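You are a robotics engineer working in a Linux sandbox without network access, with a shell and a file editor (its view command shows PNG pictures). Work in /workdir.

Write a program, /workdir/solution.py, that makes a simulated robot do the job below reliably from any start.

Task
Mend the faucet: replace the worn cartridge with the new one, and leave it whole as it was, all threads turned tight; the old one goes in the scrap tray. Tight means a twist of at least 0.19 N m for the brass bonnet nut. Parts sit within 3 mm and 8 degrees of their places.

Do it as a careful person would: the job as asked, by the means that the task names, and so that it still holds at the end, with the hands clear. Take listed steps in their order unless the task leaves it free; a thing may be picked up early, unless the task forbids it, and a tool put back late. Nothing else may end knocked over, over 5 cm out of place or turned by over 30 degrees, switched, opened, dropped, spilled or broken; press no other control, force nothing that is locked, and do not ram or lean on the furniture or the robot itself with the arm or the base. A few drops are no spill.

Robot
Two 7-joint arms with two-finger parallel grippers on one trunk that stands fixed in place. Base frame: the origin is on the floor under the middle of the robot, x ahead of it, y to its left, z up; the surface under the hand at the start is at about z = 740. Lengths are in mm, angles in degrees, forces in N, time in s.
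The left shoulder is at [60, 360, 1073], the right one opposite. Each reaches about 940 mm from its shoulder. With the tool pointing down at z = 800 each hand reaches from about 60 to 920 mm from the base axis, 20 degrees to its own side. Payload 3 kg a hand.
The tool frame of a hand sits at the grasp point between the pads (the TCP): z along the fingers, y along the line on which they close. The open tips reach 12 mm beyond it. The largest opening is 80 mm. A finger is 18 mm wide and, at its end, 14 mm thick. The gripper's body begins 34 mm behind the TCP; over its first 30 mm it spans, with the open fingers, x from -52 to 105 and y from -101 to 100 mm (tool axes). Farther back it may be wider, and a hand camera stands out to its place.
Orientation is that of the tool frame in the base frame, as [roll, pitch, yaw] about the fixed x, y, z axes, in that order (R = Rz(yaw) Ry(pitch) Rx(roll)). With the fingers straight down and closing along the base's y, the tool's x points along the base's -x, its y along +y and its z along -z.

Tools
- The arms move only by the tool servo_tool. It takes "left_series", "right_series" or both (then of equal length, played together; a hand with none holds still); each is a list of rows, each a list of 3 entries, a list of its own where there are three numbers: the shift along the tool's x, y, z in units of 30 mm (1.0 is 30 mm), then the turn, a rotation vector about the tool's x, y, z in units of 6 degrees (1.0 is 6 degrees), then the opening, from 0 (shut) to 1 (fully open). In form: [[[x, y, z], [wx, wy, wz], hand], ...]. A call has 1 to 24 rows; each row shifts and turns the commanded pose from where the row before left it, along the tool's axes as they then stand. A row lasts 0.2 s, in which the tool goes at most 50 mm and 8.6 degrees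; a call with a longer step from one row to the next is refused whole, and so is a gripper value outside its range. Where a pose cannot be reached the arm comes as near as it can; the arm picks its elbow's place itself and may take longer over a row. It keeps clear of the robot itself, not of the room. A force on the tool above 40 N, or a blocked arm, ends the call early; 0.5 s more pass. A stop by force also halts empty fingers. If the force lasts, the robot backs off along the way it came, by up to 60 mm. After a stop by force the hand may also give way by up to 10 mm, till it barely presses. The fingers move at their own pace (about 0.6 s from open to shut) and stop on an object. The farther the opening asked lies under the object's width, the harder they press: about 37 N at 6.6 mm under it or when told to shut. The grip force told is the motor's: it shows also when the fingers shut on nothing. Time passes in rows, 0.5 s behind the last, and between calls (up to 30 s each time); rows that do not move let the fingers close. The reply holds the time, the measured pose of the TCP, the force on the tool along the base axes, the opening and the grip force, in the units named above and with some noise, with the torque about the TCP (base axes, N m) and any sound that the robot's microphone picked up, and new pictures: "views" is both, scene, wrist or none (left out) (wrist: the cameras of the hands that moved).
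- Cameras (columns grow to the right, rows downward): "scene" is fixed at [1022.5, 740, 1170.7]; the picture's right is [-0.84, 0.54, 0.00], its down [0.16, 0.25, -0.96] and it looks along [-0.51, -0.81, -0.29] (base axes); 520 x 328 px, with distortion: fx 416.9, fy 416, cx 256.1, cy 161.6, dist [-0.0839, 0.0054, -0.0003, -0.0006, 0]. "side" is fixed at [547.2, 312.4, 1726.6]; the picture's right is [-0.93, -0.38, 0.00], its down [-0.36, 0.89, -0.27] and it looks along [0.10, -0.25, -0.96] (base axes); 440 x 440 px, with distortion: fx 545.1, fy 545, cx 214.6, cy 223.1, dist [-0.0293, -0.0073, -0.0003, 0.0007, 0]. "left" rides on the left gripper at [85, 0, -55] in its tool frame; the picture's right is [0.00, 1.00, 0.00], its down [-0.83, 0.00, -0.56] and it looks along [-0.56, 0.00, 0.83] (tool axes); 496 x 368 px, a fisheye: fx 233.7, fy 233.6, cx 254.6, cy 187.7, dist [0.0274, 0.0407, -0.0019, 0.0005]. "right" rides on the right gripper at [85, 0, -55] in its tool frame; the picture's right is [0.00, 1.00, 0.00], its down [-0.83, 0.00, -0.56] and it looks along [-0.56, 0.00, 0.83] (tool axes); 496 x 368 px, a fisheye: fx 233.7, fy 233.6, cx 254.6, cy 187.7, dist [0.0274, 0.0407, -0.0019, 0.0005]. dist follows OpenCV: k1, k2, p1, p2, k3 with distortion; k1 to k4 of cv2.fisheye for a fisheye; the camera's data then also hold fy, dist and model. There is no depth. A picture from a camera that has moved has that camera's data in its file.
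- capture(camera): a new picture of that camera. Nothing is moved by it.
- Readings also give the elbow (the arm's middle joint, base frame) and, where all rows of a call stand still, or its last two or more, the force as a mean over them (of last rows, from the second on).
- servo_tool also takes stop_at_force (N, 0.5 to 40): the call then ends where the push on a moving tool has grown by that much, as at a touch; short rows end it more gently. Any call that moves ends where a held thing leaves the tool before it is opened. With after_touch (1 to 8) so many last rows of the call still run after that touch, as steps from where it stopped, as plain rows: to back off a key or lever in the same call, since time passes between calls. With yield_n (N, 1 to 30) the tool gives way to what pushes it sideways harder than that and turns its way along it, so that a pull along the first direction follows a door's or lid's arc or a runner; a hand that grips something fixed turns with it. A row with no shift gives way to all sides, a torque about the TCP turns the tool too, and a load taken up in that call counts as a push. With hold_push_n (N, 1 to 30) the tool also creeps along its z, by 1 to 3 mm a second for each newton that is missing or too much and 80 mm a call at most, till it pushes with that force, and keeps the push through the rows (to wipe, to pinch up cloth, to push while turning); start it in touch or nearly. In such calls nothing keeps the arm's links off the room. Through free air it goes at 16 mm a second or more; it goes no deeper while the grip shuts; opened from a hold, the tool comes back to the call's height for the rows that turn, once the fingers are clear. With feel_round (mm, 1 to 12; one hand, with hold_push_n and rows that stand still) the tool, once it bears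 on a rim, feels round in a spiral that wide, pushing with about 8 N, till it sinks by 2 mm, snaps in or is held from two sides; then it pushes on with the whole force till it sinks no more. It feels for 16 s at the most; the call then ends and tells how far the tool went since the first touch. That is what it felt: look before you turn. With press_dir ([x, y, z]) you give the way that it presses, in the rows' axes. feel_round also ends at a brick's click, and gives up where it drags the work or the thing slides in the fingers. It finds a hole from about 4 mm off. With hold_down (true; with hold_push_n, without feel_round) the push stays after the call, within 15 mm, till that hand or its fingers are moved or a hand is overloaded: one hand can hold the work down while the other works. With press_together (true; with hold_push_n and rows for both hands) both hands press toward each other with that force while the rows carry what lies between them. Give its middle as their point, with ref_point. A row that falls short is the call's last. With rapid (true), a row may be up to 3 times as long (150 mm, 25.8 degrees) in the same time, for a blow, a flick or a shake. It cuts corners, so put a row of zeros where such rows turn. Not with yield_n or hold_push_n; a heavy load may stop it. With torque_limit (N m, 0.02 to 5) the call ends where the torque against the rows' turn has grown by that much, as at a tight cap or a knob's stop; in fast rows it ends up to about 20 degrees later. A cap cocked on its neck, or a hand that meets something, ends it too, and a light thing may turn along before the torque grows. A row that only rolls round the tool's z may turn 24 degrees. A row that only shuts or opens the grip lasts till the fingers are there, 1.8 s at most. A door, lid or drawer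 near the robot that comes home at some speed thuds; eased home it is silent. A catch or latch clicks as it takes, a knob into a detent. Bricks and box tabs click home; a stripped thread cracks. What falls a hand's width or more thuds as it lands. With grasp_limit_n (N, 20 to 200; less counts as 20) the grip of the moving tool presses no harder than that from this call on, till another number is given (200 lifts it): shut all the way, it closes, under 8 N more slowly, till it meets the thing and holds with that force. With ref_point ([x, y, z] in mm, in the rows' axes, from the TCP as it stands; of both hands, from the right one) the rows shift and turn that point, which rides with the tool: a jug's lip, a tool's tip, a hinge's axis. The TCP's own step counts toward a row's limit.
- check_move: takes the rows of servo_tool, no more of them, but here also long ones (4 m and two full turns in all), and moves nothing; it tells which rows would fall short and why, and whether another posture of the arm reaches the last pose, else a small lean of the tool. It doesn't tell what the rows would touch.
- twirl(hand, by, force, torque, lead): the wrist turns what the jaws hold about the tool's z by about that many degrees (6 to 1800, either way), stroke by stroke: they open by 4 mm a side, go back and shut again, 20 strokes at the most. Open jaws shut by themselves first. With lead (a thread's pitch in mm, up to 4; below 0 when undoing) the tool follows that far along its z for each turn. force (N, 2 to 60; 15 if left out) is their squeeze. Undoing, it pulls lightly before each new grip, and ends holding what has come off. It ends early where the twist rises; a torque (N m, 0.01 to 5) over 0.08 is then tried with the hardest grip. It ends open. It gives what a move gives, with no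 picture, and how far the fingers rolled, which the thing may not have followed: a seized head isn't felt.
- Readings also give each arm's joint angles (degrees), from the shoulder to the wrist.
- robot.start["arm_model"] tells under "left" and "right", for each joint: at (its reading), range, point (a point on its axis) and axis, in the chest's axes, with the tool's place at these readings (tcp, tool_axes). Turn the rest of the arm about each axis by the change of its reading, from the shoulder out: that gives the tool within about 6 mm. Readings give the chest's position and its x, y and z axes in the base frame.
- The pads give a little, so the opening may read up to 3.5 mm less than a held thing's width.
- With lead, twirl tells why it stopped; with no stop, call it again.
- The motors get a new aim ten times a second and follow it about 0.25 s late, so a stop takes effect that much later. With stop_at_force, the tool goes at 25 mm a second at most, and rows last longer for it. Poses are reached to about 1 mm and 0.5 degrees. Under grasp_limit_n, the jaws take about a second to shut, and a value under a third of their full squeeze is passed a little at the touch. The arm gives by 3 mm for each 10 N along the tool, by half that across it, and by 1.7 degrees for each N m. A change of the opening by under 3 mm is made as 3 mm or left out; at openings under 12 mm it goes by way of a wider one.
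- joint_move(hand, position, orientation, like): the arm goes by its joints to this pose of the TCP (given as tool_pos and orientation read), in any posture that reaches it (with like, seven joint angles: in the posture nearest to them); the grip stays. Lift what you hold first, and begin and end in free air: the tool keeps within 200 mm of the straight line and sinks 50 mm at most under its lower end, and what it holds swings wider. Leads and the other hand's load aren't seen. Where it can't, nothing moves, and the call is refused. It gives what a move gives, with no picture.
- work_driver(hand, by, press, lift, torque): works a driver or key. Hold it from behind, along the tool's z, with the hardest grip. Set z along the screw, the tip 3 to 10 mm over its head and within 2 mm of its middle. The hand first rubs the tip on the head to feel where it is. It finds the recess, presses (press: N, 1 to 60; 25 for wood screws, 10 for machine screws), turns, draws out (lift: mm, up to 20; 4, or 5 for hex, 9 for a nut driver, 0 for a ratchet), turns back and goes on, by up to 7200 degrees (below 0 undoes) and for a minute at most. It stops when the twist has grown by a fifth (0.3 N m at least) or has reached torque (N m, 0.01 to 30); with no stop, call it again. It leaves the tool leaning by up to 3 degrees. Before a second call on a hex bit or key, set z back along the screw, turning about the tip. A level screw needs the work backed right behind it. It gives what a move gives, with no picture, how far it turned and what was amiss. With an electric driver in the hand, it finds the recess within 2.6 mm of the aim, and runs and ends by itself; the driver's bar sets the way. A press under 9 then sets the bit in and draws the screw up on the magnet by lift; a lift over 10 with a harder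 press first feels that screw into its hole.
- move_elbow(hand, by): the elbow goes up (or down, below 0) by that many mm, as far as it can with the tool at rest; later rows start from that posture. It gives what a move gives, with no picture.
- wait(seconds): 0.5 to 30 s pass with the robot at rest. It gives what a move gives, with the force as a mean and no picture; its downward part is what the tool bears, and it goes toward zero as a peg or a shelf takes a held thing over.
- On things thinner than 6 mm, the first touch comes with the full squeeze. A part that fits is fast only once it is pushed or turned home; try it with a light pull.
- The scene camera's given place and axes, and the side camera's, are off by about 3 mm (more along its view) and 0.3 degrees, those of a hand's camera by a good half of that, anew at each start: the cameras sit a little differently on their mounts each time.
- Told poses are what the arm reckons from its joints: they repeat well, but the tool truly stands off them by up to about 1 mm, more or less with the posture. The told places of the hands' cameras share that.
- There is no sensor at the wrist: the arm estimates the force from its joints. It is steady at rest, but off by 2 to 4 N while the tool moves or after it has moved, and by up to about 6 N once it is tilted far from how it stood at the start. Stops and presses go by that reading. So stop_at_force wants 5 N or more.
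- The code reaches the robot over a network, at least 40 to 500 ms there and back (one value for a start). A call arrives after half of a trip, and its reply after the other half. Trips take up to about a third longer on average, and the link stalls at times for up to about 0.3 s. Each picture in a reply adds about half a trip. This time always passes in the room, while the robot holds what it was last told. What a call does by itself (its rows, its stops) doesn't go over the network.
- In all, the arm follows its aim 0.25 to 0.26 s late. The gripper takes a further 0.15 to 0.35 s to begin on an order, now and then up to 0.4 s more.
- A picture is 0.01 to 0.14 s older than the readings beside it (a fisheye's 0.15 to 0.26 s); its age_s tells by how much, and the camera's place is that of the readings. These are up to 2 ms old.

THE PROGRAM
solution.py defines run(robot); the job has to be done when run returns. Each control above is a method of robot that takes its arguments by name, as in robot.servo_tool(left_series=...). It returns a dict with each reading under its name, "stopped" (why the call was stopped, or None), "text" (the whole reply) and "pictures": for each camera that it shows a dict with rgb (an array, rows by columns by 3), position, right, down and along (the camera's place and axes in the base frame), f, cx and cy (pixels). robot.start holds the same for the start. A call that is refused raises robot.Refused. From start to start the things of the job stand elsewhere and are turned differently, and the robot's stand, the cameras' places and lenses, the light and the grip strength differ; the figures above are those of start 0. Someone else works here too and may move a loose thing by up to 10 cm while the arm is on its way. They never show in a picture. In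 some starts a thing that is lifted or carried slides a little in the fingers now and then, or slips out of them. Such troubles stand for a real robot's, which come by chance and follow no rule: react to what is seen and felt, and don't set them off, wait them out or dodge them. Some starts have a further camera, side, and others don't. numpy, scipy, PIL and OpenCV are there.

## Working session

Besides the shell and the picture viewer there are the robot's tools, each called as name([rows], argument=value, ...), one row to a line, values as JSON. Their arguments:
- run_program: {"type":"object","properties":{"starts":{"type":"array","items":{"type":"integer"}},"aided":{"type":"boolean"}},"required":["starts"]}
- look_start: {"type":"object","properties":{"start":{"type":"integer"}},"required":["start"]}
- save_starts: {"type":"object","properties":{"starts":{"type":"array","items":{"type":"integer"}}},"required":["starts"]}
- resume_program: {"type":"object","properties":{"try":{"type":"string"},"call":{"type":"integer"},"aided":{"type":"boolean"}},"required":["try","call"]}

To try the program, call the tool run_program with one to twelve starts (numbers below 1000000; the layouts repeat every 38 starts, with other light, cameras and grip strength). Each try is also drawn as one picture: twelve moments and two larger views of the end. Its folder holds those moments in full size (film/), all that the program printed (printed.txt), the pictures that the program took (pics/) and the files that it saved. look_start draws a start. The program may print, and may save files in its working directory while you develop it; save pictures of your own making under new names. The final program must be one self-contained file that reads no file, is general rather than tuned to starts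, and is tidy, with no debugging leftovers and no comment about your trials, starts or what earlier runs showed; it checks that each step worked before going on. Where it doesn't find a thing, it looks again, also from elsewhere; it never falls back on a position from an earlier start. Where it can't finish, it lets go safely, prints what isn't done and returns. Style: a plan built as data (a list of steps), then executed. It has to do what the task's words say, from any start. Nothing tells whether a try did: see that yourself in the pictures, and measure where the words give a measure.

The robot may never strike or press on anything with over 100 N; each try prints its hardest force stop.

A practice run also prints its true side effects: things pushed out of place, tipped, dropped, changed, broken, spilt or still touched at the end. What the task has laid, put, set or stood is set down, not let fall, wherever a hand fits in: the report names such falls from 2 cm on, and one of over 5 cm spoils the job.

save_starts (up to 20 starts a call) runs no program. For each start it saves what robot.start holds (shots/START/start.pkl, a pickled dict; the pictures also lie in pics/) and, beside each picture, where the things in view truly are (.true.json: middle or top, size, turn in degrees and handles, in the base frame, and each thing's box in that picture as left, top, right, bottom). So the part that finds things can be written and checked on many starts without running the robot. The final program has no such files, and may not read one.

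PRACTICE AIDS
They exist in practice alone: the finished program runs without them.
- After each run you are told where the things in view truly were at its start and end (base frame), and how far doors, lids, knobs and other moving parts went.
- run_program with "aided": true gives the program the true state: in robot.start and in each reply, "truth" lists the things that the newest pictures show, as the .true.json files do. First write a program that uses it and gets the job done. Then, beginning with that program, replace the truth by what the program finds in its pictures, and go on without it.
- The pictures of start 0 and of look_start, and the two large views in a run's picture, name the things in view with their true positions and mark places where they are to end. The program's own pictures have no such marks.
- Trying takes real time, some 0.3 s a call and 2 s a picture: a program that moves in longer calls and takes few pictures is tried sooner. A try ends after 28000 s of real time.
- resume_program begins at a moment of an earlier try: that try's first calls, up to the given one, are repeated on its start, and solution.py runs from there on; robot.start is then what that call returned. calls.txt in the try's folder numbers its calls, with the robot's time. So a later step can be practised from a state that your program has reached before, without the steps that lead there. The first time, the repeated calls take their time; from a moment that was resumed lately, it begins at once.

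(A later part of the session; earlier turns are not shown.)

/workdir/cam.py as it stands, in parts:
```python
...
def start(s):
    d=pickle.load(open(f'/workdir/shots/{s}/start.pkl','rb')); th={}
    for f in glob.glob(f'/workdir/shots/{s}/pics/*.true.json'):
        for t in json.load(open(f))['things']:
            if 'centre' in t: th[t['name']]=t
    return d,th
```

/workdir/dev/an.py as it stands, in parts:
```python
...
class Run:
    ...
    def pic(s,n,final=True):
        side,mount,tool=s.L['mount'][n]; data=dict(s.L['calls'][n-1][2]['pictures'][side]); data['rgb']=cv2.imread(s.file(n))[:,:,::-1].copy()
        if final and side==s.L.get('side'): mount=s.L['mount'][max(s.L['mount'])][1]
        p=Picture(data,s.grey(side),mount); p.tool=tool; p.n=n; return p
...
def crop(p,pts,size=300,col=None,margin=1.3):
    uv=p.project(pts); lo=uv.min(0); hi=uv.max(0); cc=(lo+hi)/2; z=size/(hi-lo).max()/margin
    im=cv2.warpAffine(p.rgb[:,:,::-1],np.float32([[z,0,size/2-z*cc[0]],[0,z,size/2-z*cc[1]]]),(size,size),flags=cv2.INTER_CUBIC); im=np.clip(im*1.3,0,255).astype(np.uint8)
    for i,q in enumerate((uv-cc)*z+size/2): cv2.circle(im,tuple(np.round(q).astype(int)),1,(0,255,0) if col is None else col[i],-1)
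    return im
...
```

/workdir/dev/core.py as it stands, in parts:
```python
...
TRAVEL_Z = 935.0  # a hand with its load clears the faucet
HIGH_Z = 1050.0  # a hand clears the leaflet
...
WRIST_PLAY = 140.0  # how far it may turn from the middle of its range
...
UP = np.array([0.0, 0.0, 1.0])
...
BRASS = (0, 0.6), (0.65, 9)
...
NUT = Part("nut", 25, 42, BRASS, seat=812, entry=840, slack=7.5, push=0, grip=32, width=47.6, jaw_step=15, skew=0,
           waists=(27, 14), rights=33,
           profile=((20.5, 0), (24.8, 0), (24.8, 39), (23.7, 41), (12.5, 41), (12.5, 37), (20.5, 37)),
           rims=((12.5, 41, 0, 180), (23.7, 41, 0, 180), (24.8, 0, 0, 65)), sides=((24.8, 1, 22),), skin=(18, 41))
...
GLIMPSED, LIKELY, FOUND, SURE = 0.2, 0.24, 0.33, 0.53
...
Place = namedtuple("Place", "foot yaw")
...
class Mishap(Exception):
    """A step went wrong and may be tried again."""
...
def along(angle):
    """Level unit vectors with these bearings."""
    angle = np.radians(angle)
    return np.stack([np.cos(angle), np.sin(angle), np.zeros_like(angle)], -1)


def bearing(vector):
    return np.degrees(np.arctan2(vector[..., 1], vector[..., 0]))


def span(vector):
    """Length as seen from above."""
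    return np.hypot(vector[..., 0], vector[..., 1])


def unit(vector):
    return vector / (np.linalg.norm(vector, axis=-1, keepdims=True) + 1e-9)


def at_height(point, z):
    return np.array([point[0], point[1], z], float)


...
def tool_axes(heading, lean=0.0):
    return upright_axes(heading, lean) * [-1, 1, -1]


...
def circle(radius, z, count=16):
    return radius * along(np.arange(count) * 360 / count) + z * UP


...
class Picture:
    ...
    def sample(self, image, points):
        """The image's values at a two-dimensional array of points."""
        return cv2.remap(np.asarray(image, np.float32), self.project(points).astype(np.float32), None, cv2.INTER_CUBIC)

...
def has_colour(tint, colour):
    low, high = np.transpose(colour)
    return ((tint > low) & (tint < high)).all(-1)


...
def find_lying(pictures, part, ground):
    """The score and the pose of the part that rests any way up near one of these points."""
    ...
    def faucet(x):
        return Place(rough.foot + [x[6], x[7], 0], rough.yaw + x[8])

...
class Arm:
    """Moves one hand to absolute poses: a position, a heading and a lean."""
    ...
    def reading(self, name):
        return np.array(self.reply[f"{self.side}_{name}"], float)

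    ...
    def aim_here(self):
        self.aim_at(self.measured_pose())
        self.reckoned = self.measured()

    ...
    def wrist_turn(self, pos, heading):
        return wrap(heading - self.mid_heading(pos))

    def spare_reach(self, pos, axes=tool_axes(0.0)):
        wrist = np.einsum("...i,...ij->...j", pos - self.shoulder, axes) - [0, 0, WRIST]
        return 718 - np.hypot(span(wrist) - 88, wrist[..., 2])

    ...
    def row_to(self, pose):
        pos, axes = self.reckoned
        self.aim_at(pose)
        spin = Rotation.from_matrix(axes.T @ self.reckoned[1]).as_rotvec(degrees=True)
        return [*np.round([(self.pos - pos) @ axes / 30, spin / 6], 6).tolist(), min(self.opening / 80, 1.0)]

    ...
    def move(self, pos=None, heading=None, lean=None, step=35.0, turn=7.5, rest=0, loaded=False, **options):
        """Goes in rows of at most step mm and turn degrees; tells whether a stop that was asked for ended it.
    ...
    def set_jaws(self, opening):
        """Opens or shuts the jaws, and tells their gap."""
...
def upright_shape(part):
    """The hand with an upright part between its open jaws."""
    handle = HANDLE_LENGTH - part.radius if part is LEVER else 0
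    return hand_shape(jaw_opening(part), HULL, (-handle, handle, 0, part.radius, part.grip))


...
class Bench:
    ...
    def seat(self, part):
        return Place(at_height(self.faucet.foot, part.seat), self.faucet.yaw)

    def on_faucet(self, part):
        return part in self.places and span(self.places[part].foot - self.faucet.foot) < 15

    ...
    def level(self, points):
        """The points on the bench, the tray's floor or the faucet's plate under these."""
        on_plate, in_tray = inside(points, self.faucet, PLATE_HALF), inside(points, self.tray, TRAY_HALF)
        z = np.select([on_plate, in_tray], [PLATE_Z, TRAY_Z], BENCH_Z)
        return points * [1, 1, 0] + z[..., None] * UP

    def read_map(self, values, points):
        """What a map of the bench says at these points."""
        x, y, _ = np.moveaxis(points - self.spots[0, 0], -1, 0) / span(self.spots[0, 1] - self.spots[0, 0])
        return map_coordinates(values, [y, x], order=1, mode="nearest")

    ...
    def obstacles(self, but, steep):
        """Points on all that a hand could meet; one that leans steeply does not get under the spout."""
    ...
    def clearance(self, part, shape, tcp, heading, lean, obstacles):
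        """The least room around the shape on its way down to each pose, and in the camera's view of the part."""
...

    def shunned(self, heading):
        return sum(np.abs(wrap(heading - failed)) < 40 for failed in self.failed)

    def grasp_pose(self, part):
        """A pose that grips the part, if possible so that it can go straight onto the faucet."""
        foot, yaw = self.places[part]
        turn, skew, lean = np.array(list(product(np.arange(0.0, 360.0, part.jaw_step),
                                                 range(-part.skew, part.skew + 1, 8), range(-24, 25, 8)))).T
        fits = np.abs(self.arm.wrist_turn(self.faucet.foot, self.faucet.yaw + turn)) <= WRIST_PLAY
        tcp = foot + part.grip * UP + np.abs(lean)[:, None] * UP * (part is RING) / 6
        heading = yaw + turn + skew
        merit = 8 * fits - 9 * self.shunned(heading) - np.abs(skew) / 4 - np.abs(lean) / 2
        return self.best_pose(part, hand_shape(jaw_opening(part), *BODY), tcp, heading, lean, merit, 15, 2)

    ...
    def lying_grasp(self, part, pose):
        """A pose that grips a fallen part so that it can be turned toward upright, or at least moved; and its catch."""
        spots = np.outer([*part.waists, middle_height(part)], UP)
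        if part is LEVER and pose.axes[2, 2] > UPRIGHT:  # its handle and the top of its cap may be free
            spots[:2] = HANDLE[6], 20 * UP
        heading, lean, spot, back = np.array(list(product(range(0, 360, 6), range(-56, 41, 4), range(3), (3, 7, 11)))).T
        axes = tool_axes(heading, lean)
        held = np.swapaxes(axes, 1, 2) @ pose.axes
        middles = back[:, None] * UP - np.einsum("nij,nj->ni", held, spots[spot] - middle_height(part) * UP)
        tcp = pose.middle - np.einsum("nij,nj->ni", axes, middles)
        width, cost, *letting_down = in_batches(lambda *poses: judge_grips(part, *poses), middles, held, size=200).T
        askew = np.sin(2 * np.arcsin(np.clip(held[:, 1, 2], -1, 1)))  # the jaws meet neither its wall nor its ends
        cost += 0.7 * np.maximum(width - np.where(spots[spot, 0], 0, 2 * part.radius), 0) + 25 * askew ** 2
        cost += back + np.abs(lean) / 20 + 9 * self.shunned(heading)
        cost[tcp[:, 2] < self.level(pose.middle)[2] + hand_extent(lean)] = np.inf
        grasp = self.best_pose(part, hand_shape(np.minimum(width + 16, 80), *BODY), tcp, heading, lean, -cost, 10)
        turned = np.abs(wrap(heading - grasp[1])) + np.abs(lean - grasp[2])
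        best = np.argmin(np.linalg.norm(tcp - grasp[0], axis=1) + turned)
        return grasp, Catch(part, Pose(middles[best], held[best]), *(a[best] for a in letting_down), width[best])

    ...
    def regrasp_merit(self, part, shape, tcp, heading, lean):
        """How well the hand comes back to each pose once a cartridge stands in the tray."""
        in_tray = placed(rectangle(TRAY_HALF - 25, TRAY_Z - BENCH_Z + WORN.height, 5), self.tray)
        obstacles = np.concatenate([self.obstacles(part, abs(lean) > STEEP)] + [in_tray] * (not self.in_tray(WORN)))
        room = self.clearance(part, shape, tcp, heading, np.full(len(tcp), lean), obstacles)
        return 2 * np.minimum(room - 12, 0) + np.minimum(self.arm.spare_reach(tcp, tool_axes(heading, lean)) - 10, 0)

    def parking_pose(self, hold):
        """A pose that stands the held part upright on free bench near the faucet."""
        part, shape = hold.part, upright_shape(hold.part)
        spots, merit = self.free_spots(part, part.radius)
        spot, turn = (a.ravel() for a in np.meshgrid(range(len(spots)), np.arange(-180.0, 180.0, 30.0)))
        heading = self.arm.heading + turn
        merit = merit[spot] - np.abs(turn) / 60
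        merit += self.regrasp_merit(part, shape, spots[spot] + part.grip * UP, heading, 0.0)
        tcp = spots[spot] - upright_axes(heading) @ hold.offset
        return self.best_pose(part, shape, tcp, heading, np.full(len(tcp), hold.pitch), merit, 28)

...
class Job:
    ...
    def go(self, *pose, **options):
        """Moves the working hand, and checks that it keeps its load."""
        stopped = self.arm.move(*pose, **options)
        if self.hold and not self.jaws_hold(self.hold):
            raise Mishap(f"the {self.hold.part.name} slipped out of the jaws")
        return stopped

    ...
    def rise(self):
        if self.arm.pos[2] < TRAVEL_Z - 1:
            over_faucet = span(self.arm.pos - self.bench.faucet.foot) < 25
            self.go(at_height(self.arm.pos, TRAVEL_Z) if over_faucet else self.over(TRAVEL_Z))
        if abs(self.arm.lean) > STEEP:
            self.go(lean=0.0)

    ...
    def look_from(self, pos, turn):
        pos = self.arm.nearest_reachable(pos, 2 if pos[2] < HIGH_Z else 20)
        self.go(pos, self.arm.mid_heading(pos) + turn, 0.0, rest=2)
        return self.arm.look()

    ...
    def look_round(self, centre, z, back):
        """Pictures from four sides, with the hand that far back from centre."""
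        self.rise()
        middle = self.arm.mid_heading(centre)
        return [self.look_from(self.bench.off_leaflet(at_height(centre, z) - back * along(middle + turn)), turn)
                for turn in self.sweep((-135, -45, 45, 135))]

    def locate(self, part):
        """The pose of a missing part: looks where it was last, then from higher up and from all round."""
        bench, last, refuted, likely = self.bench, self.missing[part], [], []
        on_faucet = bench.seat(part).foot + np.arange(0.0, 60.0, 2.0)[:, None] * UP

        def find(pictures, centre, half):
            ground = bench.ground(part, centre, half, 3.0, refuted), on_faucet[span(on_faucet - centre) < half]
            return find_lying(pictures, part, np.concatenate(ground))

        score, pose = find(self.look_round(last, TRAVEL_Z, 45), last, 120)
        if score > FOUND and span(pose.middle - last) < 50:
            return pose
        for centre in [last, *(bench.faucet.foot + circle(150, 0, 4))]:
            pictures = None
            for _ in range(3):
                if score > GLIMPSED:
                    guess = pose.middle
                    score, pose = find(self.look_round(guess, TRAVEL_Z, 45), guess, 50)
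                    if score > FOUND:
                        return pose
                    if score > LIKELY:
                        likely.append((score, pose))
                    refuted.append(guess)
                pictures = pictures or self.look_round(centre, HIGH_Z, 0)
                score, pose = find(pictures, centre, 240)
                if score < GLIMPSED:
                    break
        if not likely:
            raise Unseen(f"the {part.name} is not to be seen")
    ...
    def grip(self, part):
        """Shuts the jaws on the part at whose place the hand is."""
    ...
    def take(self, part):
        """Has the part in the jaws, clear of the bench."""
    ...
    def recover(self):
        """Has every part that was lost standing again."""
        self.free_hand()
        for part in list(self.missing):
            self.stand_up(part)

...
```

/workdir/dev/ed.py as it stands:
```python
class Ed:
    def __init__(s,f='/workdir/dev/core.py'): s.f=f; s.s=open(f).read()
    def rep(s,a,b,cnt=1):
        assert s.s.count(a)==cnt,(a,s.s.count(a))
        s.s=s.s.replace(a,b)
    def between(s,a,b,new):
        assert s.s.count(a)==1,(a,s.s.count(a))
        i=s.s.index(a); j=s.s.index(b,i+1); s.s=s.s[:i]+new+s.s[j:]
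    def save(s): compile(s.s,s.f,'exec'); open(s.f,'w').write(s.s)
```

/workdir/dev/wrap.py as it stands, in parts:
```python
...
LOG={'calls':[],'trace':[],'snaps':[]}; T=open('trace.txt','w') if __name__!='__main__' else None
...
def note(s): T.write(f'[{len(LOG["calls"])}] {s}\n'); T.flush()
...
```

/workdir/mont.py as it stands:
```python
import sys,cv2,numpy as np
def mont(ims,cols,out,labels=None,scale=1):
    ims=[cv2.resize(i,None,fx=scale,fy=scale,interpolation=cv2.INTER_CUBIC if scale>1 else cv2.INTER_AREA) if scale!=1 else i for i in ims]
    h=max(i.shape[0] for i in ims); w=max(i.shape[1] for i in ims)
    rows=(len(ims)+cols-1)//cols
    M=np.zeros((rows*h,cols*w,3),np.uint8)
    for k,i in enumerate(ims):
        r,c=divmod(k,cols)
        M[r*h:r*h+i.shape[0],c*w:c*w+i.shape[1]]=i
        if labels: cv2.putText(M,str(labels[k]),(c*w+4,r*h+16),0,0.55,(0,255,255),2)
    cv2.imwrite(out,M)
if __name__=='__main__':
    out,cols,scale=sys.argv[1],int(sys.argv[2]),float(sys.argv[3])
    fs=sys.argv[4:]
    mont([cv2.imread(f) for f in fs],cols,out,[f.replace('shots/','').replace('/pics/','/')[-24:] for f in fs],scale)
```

View /workdir/view/c1.png

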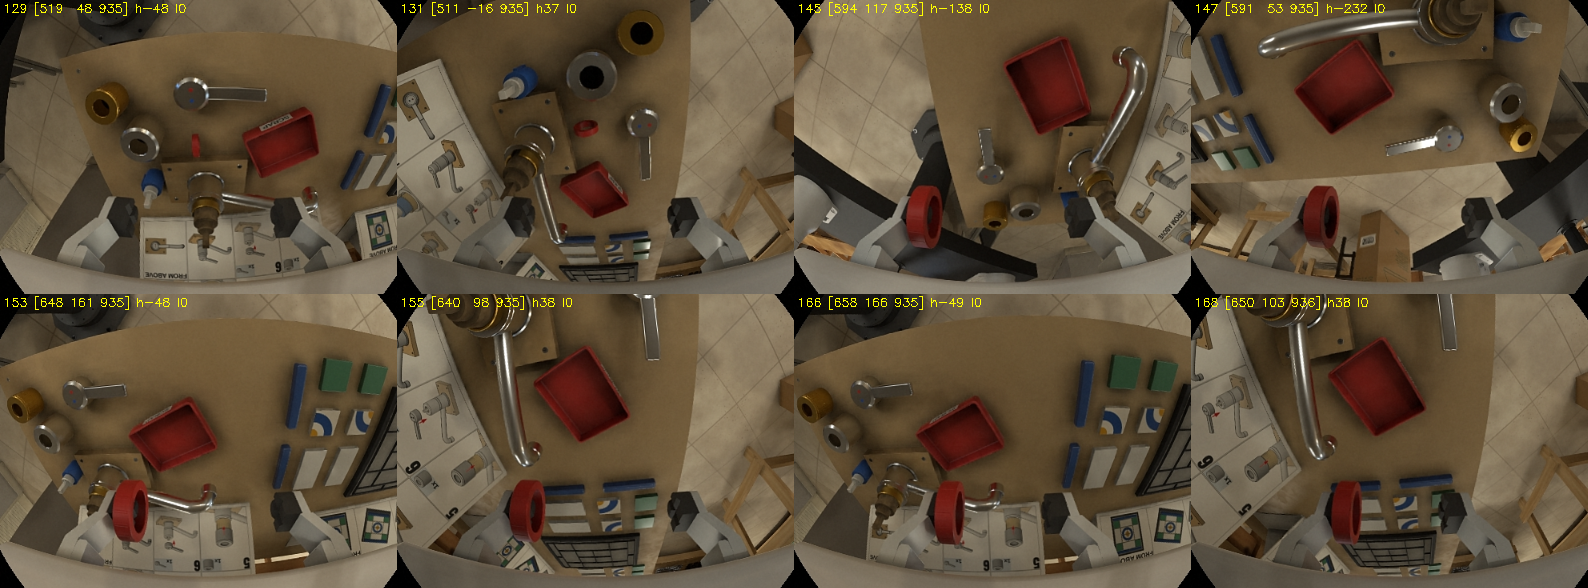

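```bash
cd /workdir; cat > e1.py <<'EOF'
import sys; sys.path.insert(0,'dev')
from ed import Ed
e=Ed()
# a part is parked so that the grip it needs is possible there
e.rep('''    def shunned(self, heading):
''','''    def fits(self, turn):
        """Whether the wrist can put a part on the faucet when the hand's heading is that far from the part's yaw."""
        return np.abs(self.arm.wrist_turn(self.faucet.foot, self.faucet.yaw + turn)) <= WRIST_PLAY

    def shunned(self, heading):
''')
e.rep('''        fits = np.abs(self.arm.wrist_turn(self.faucet.foot, self.faucet.yaw + turn)) <= WRIST_PLAY
''','')
e.rep('''merit = 8 * fits - 9''','''merit = 8 * self.fits(turn) - 9''')
e.rep('''        return 2 * np.minimum(room - 12, 0) + np.minimum(self.arm.spare_reach(tcp, tool_axes(heading, lean)) - 10, 0)
''','''        spare = self.arm.spare_reach(tcp, tool_axes(heading, lean))
        play = WRIST_PLAY - np.abs(self.arm.wrist_turn(tcp, heading))
        return 2 * np.minimum(room - 12, 0) + np.minimum(spare - 10, 0) + 3 * np.minimum(play - 5, 0)
''')
e.rep('''        """A pose that stands the held part upright on free bench near the faucet."""
        part, shape = hold.part, upright_shape(hold.part)
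''','''        """A pose that stands the held part on free bench, where it can be gripped again as the faucet needs it."""
        part, shape = hold.part, upright_shape(hold.part)
        regrip = next((turn for turn in range(0, 360, max(part.jaw_step, 90)) if self.fits(turn - hold.yaw)), 0)
''')
e.rep('''spots[spot] + part.grip * UP, heading, 0.0)''','''spots[spot] + part.grip * UP, heading + regrip, 0.0)''')
# end grips keep the pads out of the hole
e.rep('''        cost += back + np.abs(lean) / 20 + 9 * self.shunned(heading)
''','''        cost += 4 * (back.max() - back) * held[:, 1, 2] ** 2  # a pad on one of its ends must not get into the hole
        cost += back + np.abs(lean) / 20 + 9 * self.shunned(heading)
''')
e.rep('''2 if pos[2] < HIGH_Z else 20)''','''np.interp(pos[2], [TRAVEL_Z, TRAVEL_Z + 60], [2, 20]))''')
e.rep('''        on_faucet = bench.seat(part).foot + np.arange(0.0, 60.0, 2.0)[:, None] * UP

        def find(pictures, centre, half):
            ground = bench.ground(part, centre, half, 3.0, refuted), on_faucet[span(on_faucet - centre) < half]
            return find_lying(pictures, part, np.concatenate(ground))

        score, pose = find(self.look_round(last, TRAVEL_Z, 45), last, 120)
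        if score > FOUND and span''','''        perches = bench.seat(part).foot + np.arange(0.0, 60.0, 2.0)[:, None] * UP
        needed = FOUND + 0.05 * len(bench.failed)

        def find(pictures, centre, half):
            tops = [find_lying(pictures, part, bench.ground(part, centre, half, 3.0, refuted))]
            if span(perches[0] - centre) < half and all(span(perches[0] - guess) > 15 for guess in refuted):
                tops.append(find_lying(pictures, part, perches))
            return max(tops, key=lambda top: top[0])

        score, pose = find(self.look_round(last, TRAVEL_Z, 45), last, 120)
        if score > needed and span''')
e.rep('''                    if score > FOUND:
                        return pose
''','''                    if score > needed:
                        return pose
''')
e.save()
EOF
python3 e1.py; awk 'length>120 {print FILENAME": "FNR": "$0}' dev/core.py
cat > dev/slipper.py <<'EOF'
"""Dev test: the harness opens the jaws a little in mid-carry, to practise the recovery."""
import numpy as np, core as C, wrap as W
NAMES={'lever':'faucet lever','dome':'chrome dome','nut':'brass bonnet nut','ring':'limit ring','new cartridge':'new cartridge','worn cartridge':'worn cartridge'}
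class Floor(BaseException): pass
def run(robot,share=0.45,seed=0,**k):
    rng=np.random.default_rng(seed+int(abs(robot.start['left_tool_pos'][0]*10+robot.start['pictures']['left']['rgb'].mean()*1000)))
    servo=C.Arm.servo; S={'due':None,'done':set(),'thuds':0}; grip=C.Job.grip; loc=C.Job.locate
    def g(job,part):
        key=part,job.bench.on_faucet(part); grip(job,part); S['due']=None
        if key not in S['done']:
            S['done'].add(key)
            if rng.random()<share: S['due']=int(rng.choice([rng.integers(1,5),rng.integers(3,18),rng.integers(3,18)])); S['part']=part
    def g2(job,part):
        if part is C.NUT and S['due'] is not None and S['part'] is part and job.bench.on_faucet(part): return grip(job,part)
        return g(job,part)
    C.Job.grip=g2
    def s(arm,rows,**o):
        job=W.LOG.get('job'); free=job and isinstance(job.hold,C.Hold) and job.hold.part is S.get('part') and not o and (arm.pos[2]>900 or arm.reading('tool_pos')[2]>900)
        if free and S['due'] is not None:
            if S['due']>=len(rows): S['due']-=len(rows)
            else:
                n=S['due']; S['due']=None; gap=(arm.reading('finger_gap')+3.5)/80
                rows=[r if i<n else [r[0],r[1],float(gap)] for i,r in enumerate(rows[:n+3])]
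                rows+=[[*C.STILL,float(gap)]]*max(n+3-len(rows),0)
                servo(arm,rows[-24:] if len(rows)<=24 else rows[:24]); heard=arm.reply['text'].count('thud'); arm.aim_here(); arm.reply['stopped']=None
                pos=arm.pos.copy(); arm.set_jaws(0); heard+=arm.reply['text'].count('thud')
                S['at']=pos; C.print('SLIP',S['part'].name,np.round(pos),'inland',int(job.bench.read_map(job.bench.inland,pos[None])[0]),'thuds',heard)
                raise C.Mishap('slip')
        return servo(arm,rows,**o)
    C.Arm.servo=s
    def l(job,part):
        look=job.look_round; seen=[]
        def lr(*a):
            n=len(W.LOG['calls']); r=look(*a)
            ts=[t for c in W.LOG['calls'][n:] for t in c[2].get('truth') or [] if t['name']==NAMES[part.name] and 'centre' in t]
            if ts: seen.append(ts[-1]); W.note(f"TRUTH {part.name} {ts[-1]['centre']} tilt {ts[-1].get('tilt')}")
            if ts and ts[-1]['centre'][2]<700: C.print('FLOOR',part.name); raise Floor
            return r
        job.look_round=lr
        try: r=loc(job,part)
        finally: del job.look_round
        if 'at' in S: C.print('  rests',int(C.span(r.middle-S.pop('at'))),'mm off, tilt',int(np.degrees(np.arccos(r.axes[2,2]))),'z',int(r.middle[2]))
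        if seen and C.span(np.array(seen[-1]['centre'])-r.middle)>(45 if part is C.LEVER else 15): C.print('  FALSE',seen[-1]['centre'],np.round(r.middle))
        return r
    C.Job.locate=l
    try: W.run(robot,**k)
    except Floor: pass
EOF
sed -i "s/def pr(\*a): s=' '.join(map(str,a)); note('PRINT '+s); print(f'\[{len(LOG\[\"calls\"\])}\]',s\[:200\])/def pr(*a): s=' '.join(map(str,a)); note('PRINT '+s); s.endswith(': slip.') or print(f'[{len(LOG[\"calls\"])}]',s.replace('While trying to ','').replace('; the commanded pose is now the measured one','')[:120])/" dev/wrap.py; grep -n "def pr" dev/wrap.py
printf "import sys; sys.path.insert(0,'/workdir/dev')\nimport slipper\ndef run(robot): slipper.run(robot)\n" > solution.py
```

```text
75:    def pr(*a): s=' '.join(map(str,a)); note('PRINT '+s); s.endswith(': slip.') or print(f'[{len(LOG["calls"])}]',s.replace('While trying to ','').replace('; the commanded pose is now the measured one','')[:120])
```

run_program(starts=[144,150,152,4,6,8], aided=true)

```text
start 144: the program ran to its end; ended at 556 s after 281 calls; force stops 0; side effects: mixer nut on the floor; picture: runs/069_start144/film.png
truly, at the start (base frame, mm): new cartridge middle [547.0, -119.0, 777.0], turned 130.0 degrees; faucet lever middle [644.0, -35.0, 879.0], turned -135.0 degrees; chrome dome middle [619.0, -60.0, 834.0], turned -135.0 degrees; scrap tray top [656.0, 81.0, 744.0], turned -110.0 degrees; scrap tray middle [656.0, 81.0, 752.0], turned -110.0 degrees; blue liner tile middle [745.0, 250.0, 748.0], turned -45.0 degrees; green tile middle [764.0, 320.0, 745.0], turned -135.0 degrees; patterned tile middle [820.0, 264.0, 745.0], turned 45.0 degrees; blue liner tile middle [841.0, 155.0, 748.0], turned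 -45.0 degrees; faucet leaflet middle [805.0, -169.0, 873.0], turned -132.0 degrees; green tile middle [820.0, 376.0, 745.0], turned -135.0 degrees; long white tile middle [894.0, 190.0, 745.0], turned -45.0 degrees; patterned tile middle [876.0, 320.0, 745.0], turned -135.0 degrees
truly, at the end (base frame, mm): new cartridge middle [620.0, -61.0, 839.0], turned -136.0 degrees; limit ring middle [619.0, -60.0, 844.0], turned -132.0 degrees; faucet lever middle [499.0, -34.0, 760.0], turned 165.0 degrees; chrome dome middle [439.0, -71.0, 764.0], turned 165.0 degrees; worn cartridge middle [658.0, 81.0, 781.0], turned 180.0 degrees; scrap tray top [661.0, 83.0, 744.0], turned -112.0 degrees; scrap tray middle [661.0, 83.0, 752.0], turned -112.0 degrees; faucet leaflet middle [805.0, -169.0, 873.0], turned -132.0 degrees; blue liner tile middle [745.0, 250.0, 748.0], turned -45.0 degrees; blue liner tile middle [841.0, 155.0, 748.0], turned -45.0 degrees; patterned tile middle [820.0, 264.0, 745.0], turned 45.0 degrees; green tile middle [764.0, 320.0, 745.0], turned -135.0 degrees; long white tile middle [894.0, 190.0, 745.0], turned -45.0 degrees
[36] SLIP lever [499.  48. 934.] inland 75 thuds 1
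[53]   rests 106 mm off, tilt 171 z 755
[204] SLIP worn cartridge [656.  80. 899.] inland 161 thuds 1
[214]   rests 2 mm off, tilt 0 z 781
[272] SLIP nut [591.  -8. 935.] inland 179 thuds 2
[281] FLOOR nut

start 150: the program ran to its end; ended at 204 s after 113 calls; force stops 0; side effects: mixer nut on the floor; picture: runs/069_start150/film.png
truly, at the start (base frame, mm): new cartridge middle [611.0, -190.0, 777.0], turned 151.0 degrees; faucet lever middle [679.0, -70.0, 879.0], turned -135.0 degrees; chrome dome middle [654.0, -95.0, 834.0], turned -135.0 degrees; scrap tray top [573.0, 11.0, 744.0], turned 163.0 degrees; scrap tray middle [573.0, 11.0, 752.0], turned 163.0 degrees
truly, at the end (base frame, mm): new cartridge middle [611.0, -190.0, 777.0], turned 151.0 degrees; limit ring middle [654.0, -96.0, 845.0], turned -135.0 degrees; faucet lever middle [511.0, -133.0, 760.0], turned 134.0 degrees; chrome dome middle [725.0, 163.0, 764.0], turned 85.0 degrees; worn cartridge middle [655.0, -97.0, 839.0], turned -135.0 degrees; scrap tray top [527.0, 26.0, 744.0], turned 162.0 degrees; scrap tray middle [527.0, 26.0, 752.0], turned 162.0 degrees; blue liner tile middle [781.0, 215.0, 748.0], turned -45.0 degrees; blue liner tile middle [876.0, 119.0, 748.0], turned -45.0 degrees; patterned tile middle [856.0, 229.0, 745.0], turned 45.0 degrees; green tile middle [800.0, 285.0, 745.0], turned -135.0 degrees; faucet leaflet middle [907.0, -200.0, 873.0], turned -151.0 degrees; long white tile middle [930.0, 155.0, 745.0], turned -45.0 degrees; patterned tile middle [911.0, 285.0, 745.0], turned -135.0 degrees; green tile middle [856.0, 341.0, 745.0], turned -135.0 degrees; long white tile middle [986.0, 211.0, 745.0], turned -45.0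 degrees
[104] SLIP nut [649.  -6. 935.] inland 169 thuds 5
[113] FLOOR nut

start 152: the program ran to its end; ended at 79 s after 45 calls; force stops 0; side effects: none; picture: runs/069_start152/film.png
truly, at the start (base frame, mm): new cartridge middle [454.0, -26.0, 777.0], turned 97.0 degrees; faucet lever middle [644.0, -35.0, 879.0], turned -135.0 degrees; chrome dome middle [619.0, -60.0, 834.0], turned -135.0 degrees; scrap tray top [601.0, 104.0, 744.0], turned -153.0 degrees; scrap tray middle [601.0, 104.0, 752.0], turned -153.0 degrees; blue liner tile middle [745.0, 250.0, 748.0], turned -45.0 degrees; green tile middle [764.0, 320.0, 745.0], turned -135.0 degrees; patterned tile middle [820.0, 264.0, 745.0], turned 45.0 degrees; blue liner tile middle [841.0, 155.0, 748.0], turned -45.0 degrees; long white tile middle [894.0, 190.0, 745.0], turned -45.0 degrees; green tile middle [820.0, 376.0, 745.0], turned -135.0 degrees; faucet leaflet middle [849.0, -96.0, 873.0], turned -134.0 degrees; patterned tile middle [876.0, 320.0, 745.0], turned -135.0 degrees
truly, at the end (base frame, mm): new cartridge middle [454.0, -26.0, 777.0], turned 97.0 degrees; faucet lever middle [126.0, -206.0, 54.0], turned 108.0 degrees; brass bonnet nut middle [619.0, -60.0, 833.0], turned -135.0 degrees; chrome dome middle [619.0, -60.0, 834.0], turned -135.0 degrees; worn cartridge middle [620.0, -61.0, 839.0], turned -135.0 degrees; scrap tray top [601.0, 104.0, 744.0], turned -153.0 degrees; scrap tray middle [601.0, 104.0, 752.0], turned -153.0 degrees; faucet leaflet middle [849.0, -96.0, 873.0], turned -134.0 degrees; blue liner tile middle [841.0, 155.0, 748.0], turned -45.0 degrees; blue liner tile middle [745.0, 250.0, 748.0], turned -45.0 degrees
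[36] SLIP lever [579. -88. 935.] inland 157 thuds 1
[45] FLOOR lever

start 4: the program ran to its end; ended at 147 s after 72 calls; force stops 0; side effects: mixer dome on the floor; picture: runs/069_start4/film.png
truly, at the start (base frame, mm): new cartridge middle [738.0, 56.0, 777.0], turned 92.0 degrees; faucet lever middle [780.0, -70.0, 879.0], turned -90.0 degrees; chrome dome middle [780.0, -105.0, 834.0], turned -90.0 degrees; scrap tray top [635.0, -78.0, 744.0], turned -85.0 degrees; blue liner tile middle [650.0, 204.0, 748.0], turned 0.0 degrees; patterned tile middle [693.0, 267.0, 745.0], turned 90.0 degrees; blue liner tile middle [785.0, 204.0, 748.0], turned 0.0 degrees; green tile middle [614.0, 267.0, 745.0], turned -90.0 degrees; long white tile middle [798.0, 267.0, 745.0], turned 0.0 degrees; patterned tile middle [693.0, 346.0, 745.0], turned -90.0 degrees; green tile middle [614.0, 346.0, 745.0], turned -90.0 degrees; long white tile middle [798.0, 346.0, 745.0], turned 0.0 degrees; scrap tray middle [635.0, -78.0, 752.0], turned -85.0 degrees
truly, at the end (base frame, mm): new cartridge middle [738.0, 56.0, 777.0], turned 92.0 degrees; faucet lever middle [873.0, -213.0, 760.0], turned 150.0 degrees; brass bonnet nut middle [780.0, -105.0, 833.0], turned -90.0 degrees; chrome dome middle [233.0, -2603.0, 28.0], turned -90.0 degrees; worn cartridge middle [782.0, -106.0, 839.0], turned -90.0 degrees; scrap tray top [635.0, -78.0, 744.0], turned -85.0 degrees; scrap tray middle [635.0, -78.0, 752.0], turned -85.0 degrees; faucet leaflet middle [1025.0, -64.0, 873.0], turned -87.0 degrees; blue liner tile middle [650.0, 204.0, 748.0], turned 0.0 degrees; blue liner tile middle [785.0, 204.0, 748.0], turned 0.0 degrees
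[36] SLIP lever [ 720. -220.  935.] inland 92 thuds 1
[53]   rests 124 mm off, tilt 0 z 753
[63] SLIP dome [ 701. -192.  935.] inland 120 thuds 1
[72] FLOOR dome

start 6: the program ran to its end; ended at 686 s after 363 calls; force stops 0; side effects: none; picture: runs/069_start6/film.png
truly, at the start (base frame, mm): new cartridge middle [476.0, 3.0, 777.0], turned 50.0 degrees; faucet lever middle [644.0, -35.0, 879.0], turned -135.0 degrees; chrome dome middle [619.0, -60.0, 834.0], turned -135.0 degrees; scrap tray top [560.0, 105.0, 744.0], turned -141.0 degrees; scrap tray middle [560.0, 105.0, 752.0], turned -141.0 degrees; blue liner tile middle [745.0, 250.0, 748.0], turned -45.0 degrees; green tile middle [764.0, 320.0, 745.0], turned -135.0 degrees; faucet leaflet middle [866.0, -166.0, 873.0], turned -120.0 degrees; blue liner tile middle [841.0, 155.0, 748.0], turned -45.0 degrees; patterned tile middle [820.0, 264.0, 745.0], turned 45.0 degrees
truly, at the end (base frame, mm): new cartridge middle [476.0, 3.0, 777.0], turned 50.0 degrees; faucet lever middle [600.0, -208.0, 760.0], turned -165.0 degrees; brass bonnet nut middle [625.0, -69.0, 855.0], turned 16.0 degrees; chrome dome middle [512.0, -121.0, 764.0], turned 169.0 degrees; worn cartridge middle [621.0, -62.0, 840.0], turned -135.0 degrees; scrap tray top [560.0, 105.0, 744.0], turned -141.0 degrees; scrap tray middle [560.0, 105.0, 752.0], turned -141.0 degrees; faucet leaflet middle [866.0, -166.0, 873.0], turned -120.0 degrees; blue liner tile middle [841.0, 155.0, 748.0], turned -45.0 degrees; blue liner tile middle [745.0, 250.0, 748.0], turned -45.0 degrees; long white tile middle [894.0, 190.0, 745.0], turned -45.0 degrees; patterned tile middle [820.0, 264.0, 745.0],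 turned 45.0 degrees; green tile middle [764.0, 320.0, 745.0], turned -135.0 degrees
[51] take off the dome: the arm was stopped (stopped in row 3 (right hand): the held thing left the tool).
[121] SLIP nut [628. -76. 936.] inland 200 thuds 0
[234] unscrew the nut: the nut is not to be seen.
[362] unscrew the nut: the nut is not to be seen.
[363] Not done: unscrew the nut; take off the ring; put the worn cartridge in the tray; push in the new cartridge; put the rin

start 8: the program ran to its end; ended at 255 s after 131 calls; force stops 0; side effects: mixer nut on the floor; picture: runs/069_start8/film.png
truly, at the start (base frame, mm): new cartridge middle [572.0, -262.0, 777.0], turned -135.0 degrees; faucet lever middle [714.0, -106.0, 879.0], turned -135.0 degrees; chrome dome middle [689.0, -131.0, 834.0], turned -135.0 degrees; scrap tray top [624.0, -35.0, 744.0], turned -106.0 degrees; scrap tray middle [624.0, -35.0, 752.0], turned -106.0 degrees; blue liner tile middle [816.0, 180.0, 748.0], turned -45.0 degrees; green tile middle [835.0, 250.0, 745.0], turned -135.0 degrees; patterned tile middle [891.0, 194.0, 745.0], turned 45.0 degrees
truly, at the end (base frame, mm): new cartridge middle [580.0, -281.0, 777.0], turned -119.0 degrees; limit ring middle [689.0, -131.0, 844.0], turned -135.0 degrees; faucet lever middle [721.0, 89.0, 760.0], turned 165.0 degrees; chrome dome middle [714.0, -274.0, 764.0], turned -136.0 degrees; worn cartridge middle [691.0, -132.0, 839.0], turned -135.0 degrees; scrap tray top [624.0, -35.0, 744.0], turned -106.0 degrees; scrap tray middle [624.0, -35.0, 752.0], turned -106.0 degrees; blue liner tile middle [816.0, 180.0, 748.0], turned -45.0 degrees
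[52] SLIP dome [ 689. -130.  935.] inland 204 thuds 0
[61]   rests 0 mm off, tilt 0 z 835
[122] SLIP nut [ 554. -122.  935.] inland 113 thuds 3
[131] FLOOR nut
```

```bash
cd /workdir; cp dev/core.py dev/core_v11a.py; cat > dev/scatter.py <<'EOF'
"""Dev test: how far a part goes when the jaws open in mid-carry, by height and speed."""
import numpy as np, core as C, wrap as W
NAMES={'lever':'faucet lever','dome':'chrome dome','nut':'brass bonnet nut','ring':'limit ring','new cartridge':'new cartridge','worn cartridge':'worn cartridge'}
COND={'hi-fast':(None,35,7.5),'hi-slow':(None,10,2.),'hi-still':(None,0,0),'mid-fast':(835,35,7.5),'mid-slow':(835,10,2.),'lo-fast':(790,35,7.5),'lo-slow':(790,10,2.)}
def truth(job,part):
    for t in job.arm.reply.get('truth') or []:
        if t['name']==NAMES[part.name] and 'centre' in t: return t
def trial(job,part):
    arm,b=job.arm,job.bench; rng=W.LOG.setdefault('rng',np.random.default_rng(int(abs(b.faucet.foot[0]*1e4+b.tray.foot[0]*77))))
    for k in range(5):
        job.take(part); name=rng.choice(list(COND)); foot,step,turn=COND[name]
        tcp,h,l=b.parking_pose(job.hold._replace(pitch=0.)); z=935. if foot is None else foot+part.grip
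        way=C.unit((tcp-b.faucet.foot)*[1,1,0])
        if foot==790: way=C.along(C.bearing(way)+90)
        P=C.at_height(tcp,z); sign=np.sign(arm.wrist_turn(tcp,h))
        n=3; A=P-way*step*(n-1)*(0.5 if foot else 1); hA=h-sign*turn*(n-1)
        shape=C.upright_shape(part); pts=np.array([A+way*step*i for i in range(n+2)]); hs=hA+sign*turn*np.arange(n+2)
        if b.clearance(part,shape,pts,hs,hs*0,b.obstacles(part,False)).min()<3 or arm.spare_reach(pts).min()<2: name='hi-'+name.split('-')[1]; A[2]=935.
        try:
            job.go(C.at_height(A,935),hA,0.); job.go(A,rest=1)
        except C.Mishap as e: C.print('skip',e); job.recover(); continue
        gap=float(arm.reading('finger_gap')+3.5); rows=[]
        for i in range(1,n+2):
            if i==1: arm.opening=0
            if i==2: arm.opening=gap
            rows.append(arm.row_to(np.array([*(A+way*step*i),hA+sign*turn*i,0.])))
        job.hold=None; arm.servo(rows); at=A+way*step*(n-1); arm.aim_here(); arm.set_jaws(80); job.go(C.at_height(arm.pos,1000)); job.go(rest=8); arm.look(); t=truth(job,part)
        if not t: job.go(None,arm.heading-sign*120); arm.look(); t=truth(job,part)
        if not t or t['centre'][2]<700: C.print('DROP',part.name,name,'floor'); return
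        c=np.array(t['centre'],float); foot_=c-(25+10)*C.along(t['yaw']+180)*(part is C.LEVER)
        C.print('DROP',part.name,name,int(C.span(foot_-at)),'tilt',t.get('tilt'))
        if (t.get('tilt') or 0)>12 and not (part is C.RING and t['tilt']>170): b.room=np.minimum(b.room,C.span(b.spots-c)-45); return
        b.places[part]=C.Place(b.level(foot_),t['yaw']+180.); job.rise(); arm.move(C.at_height(arm.pos,935))
def step(job,part):
    try: trial(job,part)
    except C.Mishap as e: C.print('gave up',part.name,e); job.missing.clear(); job.hold=None; job.arm.set_jaws(80)
def run(robot):
    W.run(robot,steps=1,extra=[('x',step,p) for p in (C.LEVER,C.DOME,C.NUT,C.RING,C.WORN)])
EOF
printf "import sys; sys.path.insert(0,'/workdir/dev')\nimport scatter\ndef run(robot): scatter.run(robot)\n" > solution.py
```

```text
(no output)
```

run_program(starts=[15,13,14,10], aided=true)

```text
start 15: the program ran to its end; ended at 349 s after 212 calls; force stops 0; side effects: mixer lever on the floor; picture: runs/070_start15/film.png
truly, at the start (base frame, mm): new cartridge middle [775.0, -217.0, 777.0], turned -51.0 degrees; faucet lever middle [714.0, -106.0, 879.0], turned -135.0 degrees; chrome dome middle [689.0, -131.0, 834.0], turned -135.0 degrees; scrap tray top [795.0, 61.0, 744.0], turned -103.0 degrees; scrap tray middle [795.0, 61.0, 752.0], turned -103.0 degrees; blue liner tile middle [816.0, 180.0, 748.0], turned -45.0 degrees
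truly, at the end (base frame, mm): 
[41] DROP lever hi-slow floor
[56] DROP dome lo-slow 3 tilt 0
[73] DROP dome lo-slow 2 tilt 0
[90] DROP dome lo-fast 22 tilt 0
[108] DROP dome hi-slow 13 tilt 0
[125] DROP dome mid-fast 67 tilt 0
[178] DROP nut mid-fast floor
[195] DROP ring lo-fast floor
[212] DROP worn cartridge lo-fast floor
[212] The faucet is mended.

start 13: the program ran to its end; ended at 420 s after 280 calls; force stops 0; side effects: mixer lever on the floor; mixer worn was dropped, not set down; mixer nut was dropped, not set down; mixer lever was dropped, not set down; picture: runs/070_start13/film.png
truly, at the start (base frame, mm): new cartridge middle [767.0, -163.0, 777.0], turned 99.0 degrees; faucet lever middle [714.0, -106.0, 879.0], turned -135.0 degrees; chrome dome middle [689.0, -131.0, 834.0], turned -135.0 degrees; scrap tray top [776.0, 81.0, 744.0], turned -142.0 degrees; scrap tray middle [776.0, 81.0, 752.0], turned -142.0 degrees; blue liner tile middle [816.0, 180.0, 748.0], turned -45.0 degrees; green tile middle [835.0, 250.0, 745.0], turned -135.0 degrees
truly, at the end (base frame, mm): new cartridge middle [767.0, -163.0, 777.0], turned 99.0 degrees; limit ring middle [564.0, -106.0, 744.0], turned 44.0 degrees; faucet lever middle [-10.0, -521.0, 20.0], turned -171.0 degrees; brass bonnet nut middle [473.0, -145.0, 761.0], turned 60.0 degrees; chrome dome middle [792.0, -241.0, 764.0], turned -131.0 degrees; worn cartridge middle [605.0, -60.0, 756.0], turned 126.0 degrees; scrap tray top [776.0, 81.0, 744.0], turned -142.0 degrees; scrap tray middle [776.0, 81.0, 752.0], turned -142.0 degrees; blue liner tile middle [816.0, 180.0, 748.0], turned -45.0 degrees; blue liner tile middle [911.0, 84.0, 748.0], turned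 -45.0 degrees; green tile middle [835.0, 250.0, 745.0], turned -135.0 degrees; patterned tile middle [891.0, 194.0, 745.0], turned 45.0 degrees
[47] DROP lever hi-slow floor
[62] DROP dome mid-slow 0 tilt 0
[79] DROP dome mid-slow 1 tilt 0
[96] DROP dome hi-fast 2 tilt 0
[113] DROP dome lo-slow 16 tilt 0
[130] DROP dome hi-fast 23 tilt 0
[181] DROP nut hi-fast 119 tilt 180
[196] DROP ring hi-still 1 tilt 0
[213] DROP ring hi-still 1 tilt 0
[230] DROP ring mid-slow 4 tilt 0
[247] DROP ring hi-slow 7 tilt 0
[264] DROP ring mid-slow 7 tilt 0
[280] DROP worn cartridge hi-slow 34 tilt 90
[280] The faucet is mended.

start 14: the program ran to its end; ended at 513 s after 340 calls; force stops 0; side effects: mixer lever on the floor; mixer worn was dropped, not set down; picture: runs/070_start14/film.png
truly, at the start (base frame, mm): new cartridge middle [561.0, -7.0, 777.0], turned -37.0 degrees; faucet lever middle [644.0, -35.0, 879.0], turned -135.0 degrees; chrome dome middle [619.0, -60.0, 834.0], turned -135.0 degrees; scrap tray top [610.0, 114.0, 744.0], turned -136.0 degrees; scrap tray middle [610.0, 114.0, 752.0], turned -136.0 degrees; blue liner tile middle [745.0, 250.0, 748.0], turned -45.0 degrees; green tile middle [764.0, 320.0, 745.0], turned -135.0 degrees; blue liner tile middle [841.0, 155.0, 748.0], turned -45.0 degrees; patterned tile middle [820.0, 264.0, 745.0], turned 45.0 degrees; faucet leaflet middle [819.0, -142.0, 873.0], turned -126.0 degrees; long white tile middle [894.0, 190.0, 745.0], turned -45.0 degrees; green tile middle [820.0, 376.0, 745.0], turned -135.0 degrees; patterned tile middle [876.0, 320.0, 745.0], turned -135.0 degrees
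truly, at the end (base frame, mm): new cartridge middle [561.0, -7.0, 777.0], turned -37.0 degrees; limit ring middle [516.0, -119.0, 757.0], turned 26.0 degrees; faucet lever middle [-280.0, -688.0, 20.0], turned -22.0 degrees; brass bonnet nut middle [433.0, -60.0, 765.0], turned 139.0 degrees; chrome dome middle [564.0, -193.0, 764.0], turned 178.0 degrees; worn cartridge middle [502.0, -40.0, 757.0], turned -165.0 degrees; scrap tray top [610.0, 114.0, 744.0], turned -136.0 degrees; scrap tray middle [610.0, 114.0, 752.0], turned -136.0 degrees; faucet leaflet middle [819.0, -142.0, 873.0], turned -126.0 degrees; blue liner tile middle [745.0, 250.0, 748.0], turned -45.0 degrees
[41] DROP lever mid-slow floor
[56] DROP dome lo-slow 18 tilt 0
[73] DROP dome mid-slow 3 tilt 0
[90] DROP dome mid-fast 15 tilt 0
[107] DROP dome lo-slow 1 tilt 0
[124] DROP dome hi-still 187 tilt 180
[173] DROP nut mid-fast 8 tilt 0
[190] DROP nut mid-slow 33 tilt 90
[205] DROP ring hi-still 1 tilt 0
[222] DROP ring hi-slow 5 tilt 0
[239] DROP ring mid-fast 18 tilt 0
[256] DROP ring lo-slow 4 tilt 0
[273] DROP ring hi-still 12 tilt 90
[288] DROP worn cartridge lo-slow 2 tilt 0
[305] DROP worn cartridge lo-slow 19 tilt 0
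[323] DROP worn cartridge lo-slow 6 tilt 0
[340] DROP worn cartridge hi-still 81 tilt 90
[340] The faucet is mended.

start 10: the program ran to its end; ended at 118 s after 77 calls; force stops 1, the hardest at 46 N; side effects: none; picture: runs/070_start10/film.png
truly, at the start (base frame, mm): new cartridge middle [544.0, -137.0, 777.0], turned 86.0 degrees; faucet lever middle [679.0, -70.0, 879.0], turned -135.0 degrees; chrome dome middle [654.0, -95.0, 834.0], turned -135.0 degrees; scrap tray top [790.0, 29.0, 744.0], turned -103.0 degrees
truly, at the end (base frame, mm): new cartridge middle [544.0, -137.0, 777.0], turned 86.0 degrees; faucet lever middle [578.0, -48.0, 754.0], turned 72.0 degrees; brass bonnet nut middle [654.0, -95.0, 833.0], turned -135.0 degrees; chrome dome middle [654.0, -95.0, 835.0], turned -136.0 degrees; worn cartridge middle [655.0, -96.0, 840.0], turned -135.0 degrees; scrap tray top [790.0, 29.0, 744.0], turned -103.0 degrees; scrap tray middle [790.0, 29.0, 752.0], turned -103.0 degrees; blue liner tile middle [876.0, 119.0, 748.0], turned -45.0 degrees; faucet leaflet middle [977.0, -213.0, 873.0], turned -129.0 degrees; blue liner tile middle [781.0, 215.0, 748.0], turned -45.0 degrees; long white tile middle [930.0, 155.0, 745.0], turned -45.0 degrees; patterned tile middle [856.0, 229.0, 745.0], turned 45.0 degrees; green tile middle [800.0, 285.0, 745.0], turned -135.0 degrees
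[41] DROP lever hi-fast 51 tilt 174
[49] gave up dome the arm was stopped (stopped in row 3 (left hand): the held thing left the tool)
[57] gave up nut the nut did not come between the jaws
[66] gave up ring the ring did not come between the jaws
[76] gave up worn cartridge the arm was stopped (stopped in row 2 (left hand): the force on the tool passed its limit at 46 N
[77] The faucet is mended.
```

```bash
cd /workdir; grep "find_lying\|TRUTH" runs/069_start6/trace.txt | sed 's/(pic[0-9]*, pic[0-9]*, pic[0-9]*, pic[0-9]*), //; s/ x\[.*//' | cut -c1-130 | sed -n 1,16p; cat > t62.py <<'EOF'
import sys; sys.path.insert(0,'dev')
from an import *
R=Run('069_start6'); ns=[n for n in sorted(R.L['mount']) if n>121][:4]; print(ns)
pics=[R.pic(n) for n in ns]; t=R.truth(ns[0],'nut'); print(t)
c=np.array(t['centre'],float)
cv2.imwrite('view/c1.png',np.hstack([crop(p,c+np.vstack([circle(45,-40,4),circle(45,40,4)]),380) for p in pics]))
for p in pics:
    fa=R.L['bench']['faucet']; g=at_height(fa.foot,NUT.seat)+np.arange(0,60,6.)[:,None]*UP
    print(has_colour(p.sample(p.tint,g[:,None]+circle(0.75*25,25,8)),BRASS).mean(1))
EOF
python3 t62.py
```

```text
[60] TRUTH dome [619.0, -60.0, 835.0] tilt 0
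[60] find_lying (dome, arr(6217, 3)) -> (0.19, Pose([674.47 -39.45 783.13] tilt94 top>135
[60] find_lying (dome, arr(30, 3)) -> (0.37, Pose([618.58 -60.81 835.32] tilt1 top>16
[130] TRUTH nut [625.0, -69.0, 855.0] tilt 29
[130] find_lying (nut, arr(6024, 3)) -> (0.17, Pose([620.5   -4.57 779.09] tilt93 top>137
[130] find_lying (nut, arr(30, 3)) -> (0.19, Pose([619.49 -65.42 844.67] tilt87 top>-159
[138] TRUTH nut [625.0, -69.0, 855.0] tilt 29
[138] find_lying (nut, arr(23294, 3)) -> (0.27, Pose([674.82 -45.8  782.29] tilt92 top>132
[138] find_lying (nut, arr(30, 3)) -> (0.21, Pose([618.14 -69.24 839.33] tilt84 top>-158
[146] TRUTH nut [625.0, -69.0, 855.0] tilt 29
[146] find_lying (nut, arr(973, 3)) -> (0.19, Pose([676.01 -48.27 781.1 ] tilt95 top>-43
[146] find_lying (nut, arr(22985, 3)) -> (0.30, Pose([636.9   -3.82 772.23] tilt95 top>-43
[146] find_lying (nut, arr(30, 3)) -> (0.21, Pose([618.14 -69.24 839.33] tilt84 top>-158
[154] TRUTH nut [625.0, -69.0, 855.0] tilt 29
[154] find_lying (nut, arr(828, 3)) -> (0.20, Pose([619.69 -20.18 764.87] tilt93 top>-46
[154] find_lying (nut, arr(22678, 3)) -> (0.21, Pose([ 642.86 -103.19  781.54] tilt86 top>-43
[124, 126, 128, 130]
{'name': 'brass bonnet nut', 'centre': [625.0, -69.0, 855.0], 'size': [48.0, 48.0, 42.0], 'yaw': 16.0, 'tilt': 29, 'foot_top_z': [823.0, 887.0]}
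[1.   1.   0.88 0.88 0.62 0.5  0.38 0.38 0.12 0.25]
[0.75 0.75 0.75 0.88 0.88 0.75 0.5  0.25 0.25 0.25]
[0.88 1.   1.   0.88 0.62 0.5  0.5  0.38 0.25 0.12]
[0.75 0.75 1.   1.   1.   1.   0.88 0.88 0.5  0.5 ]
```

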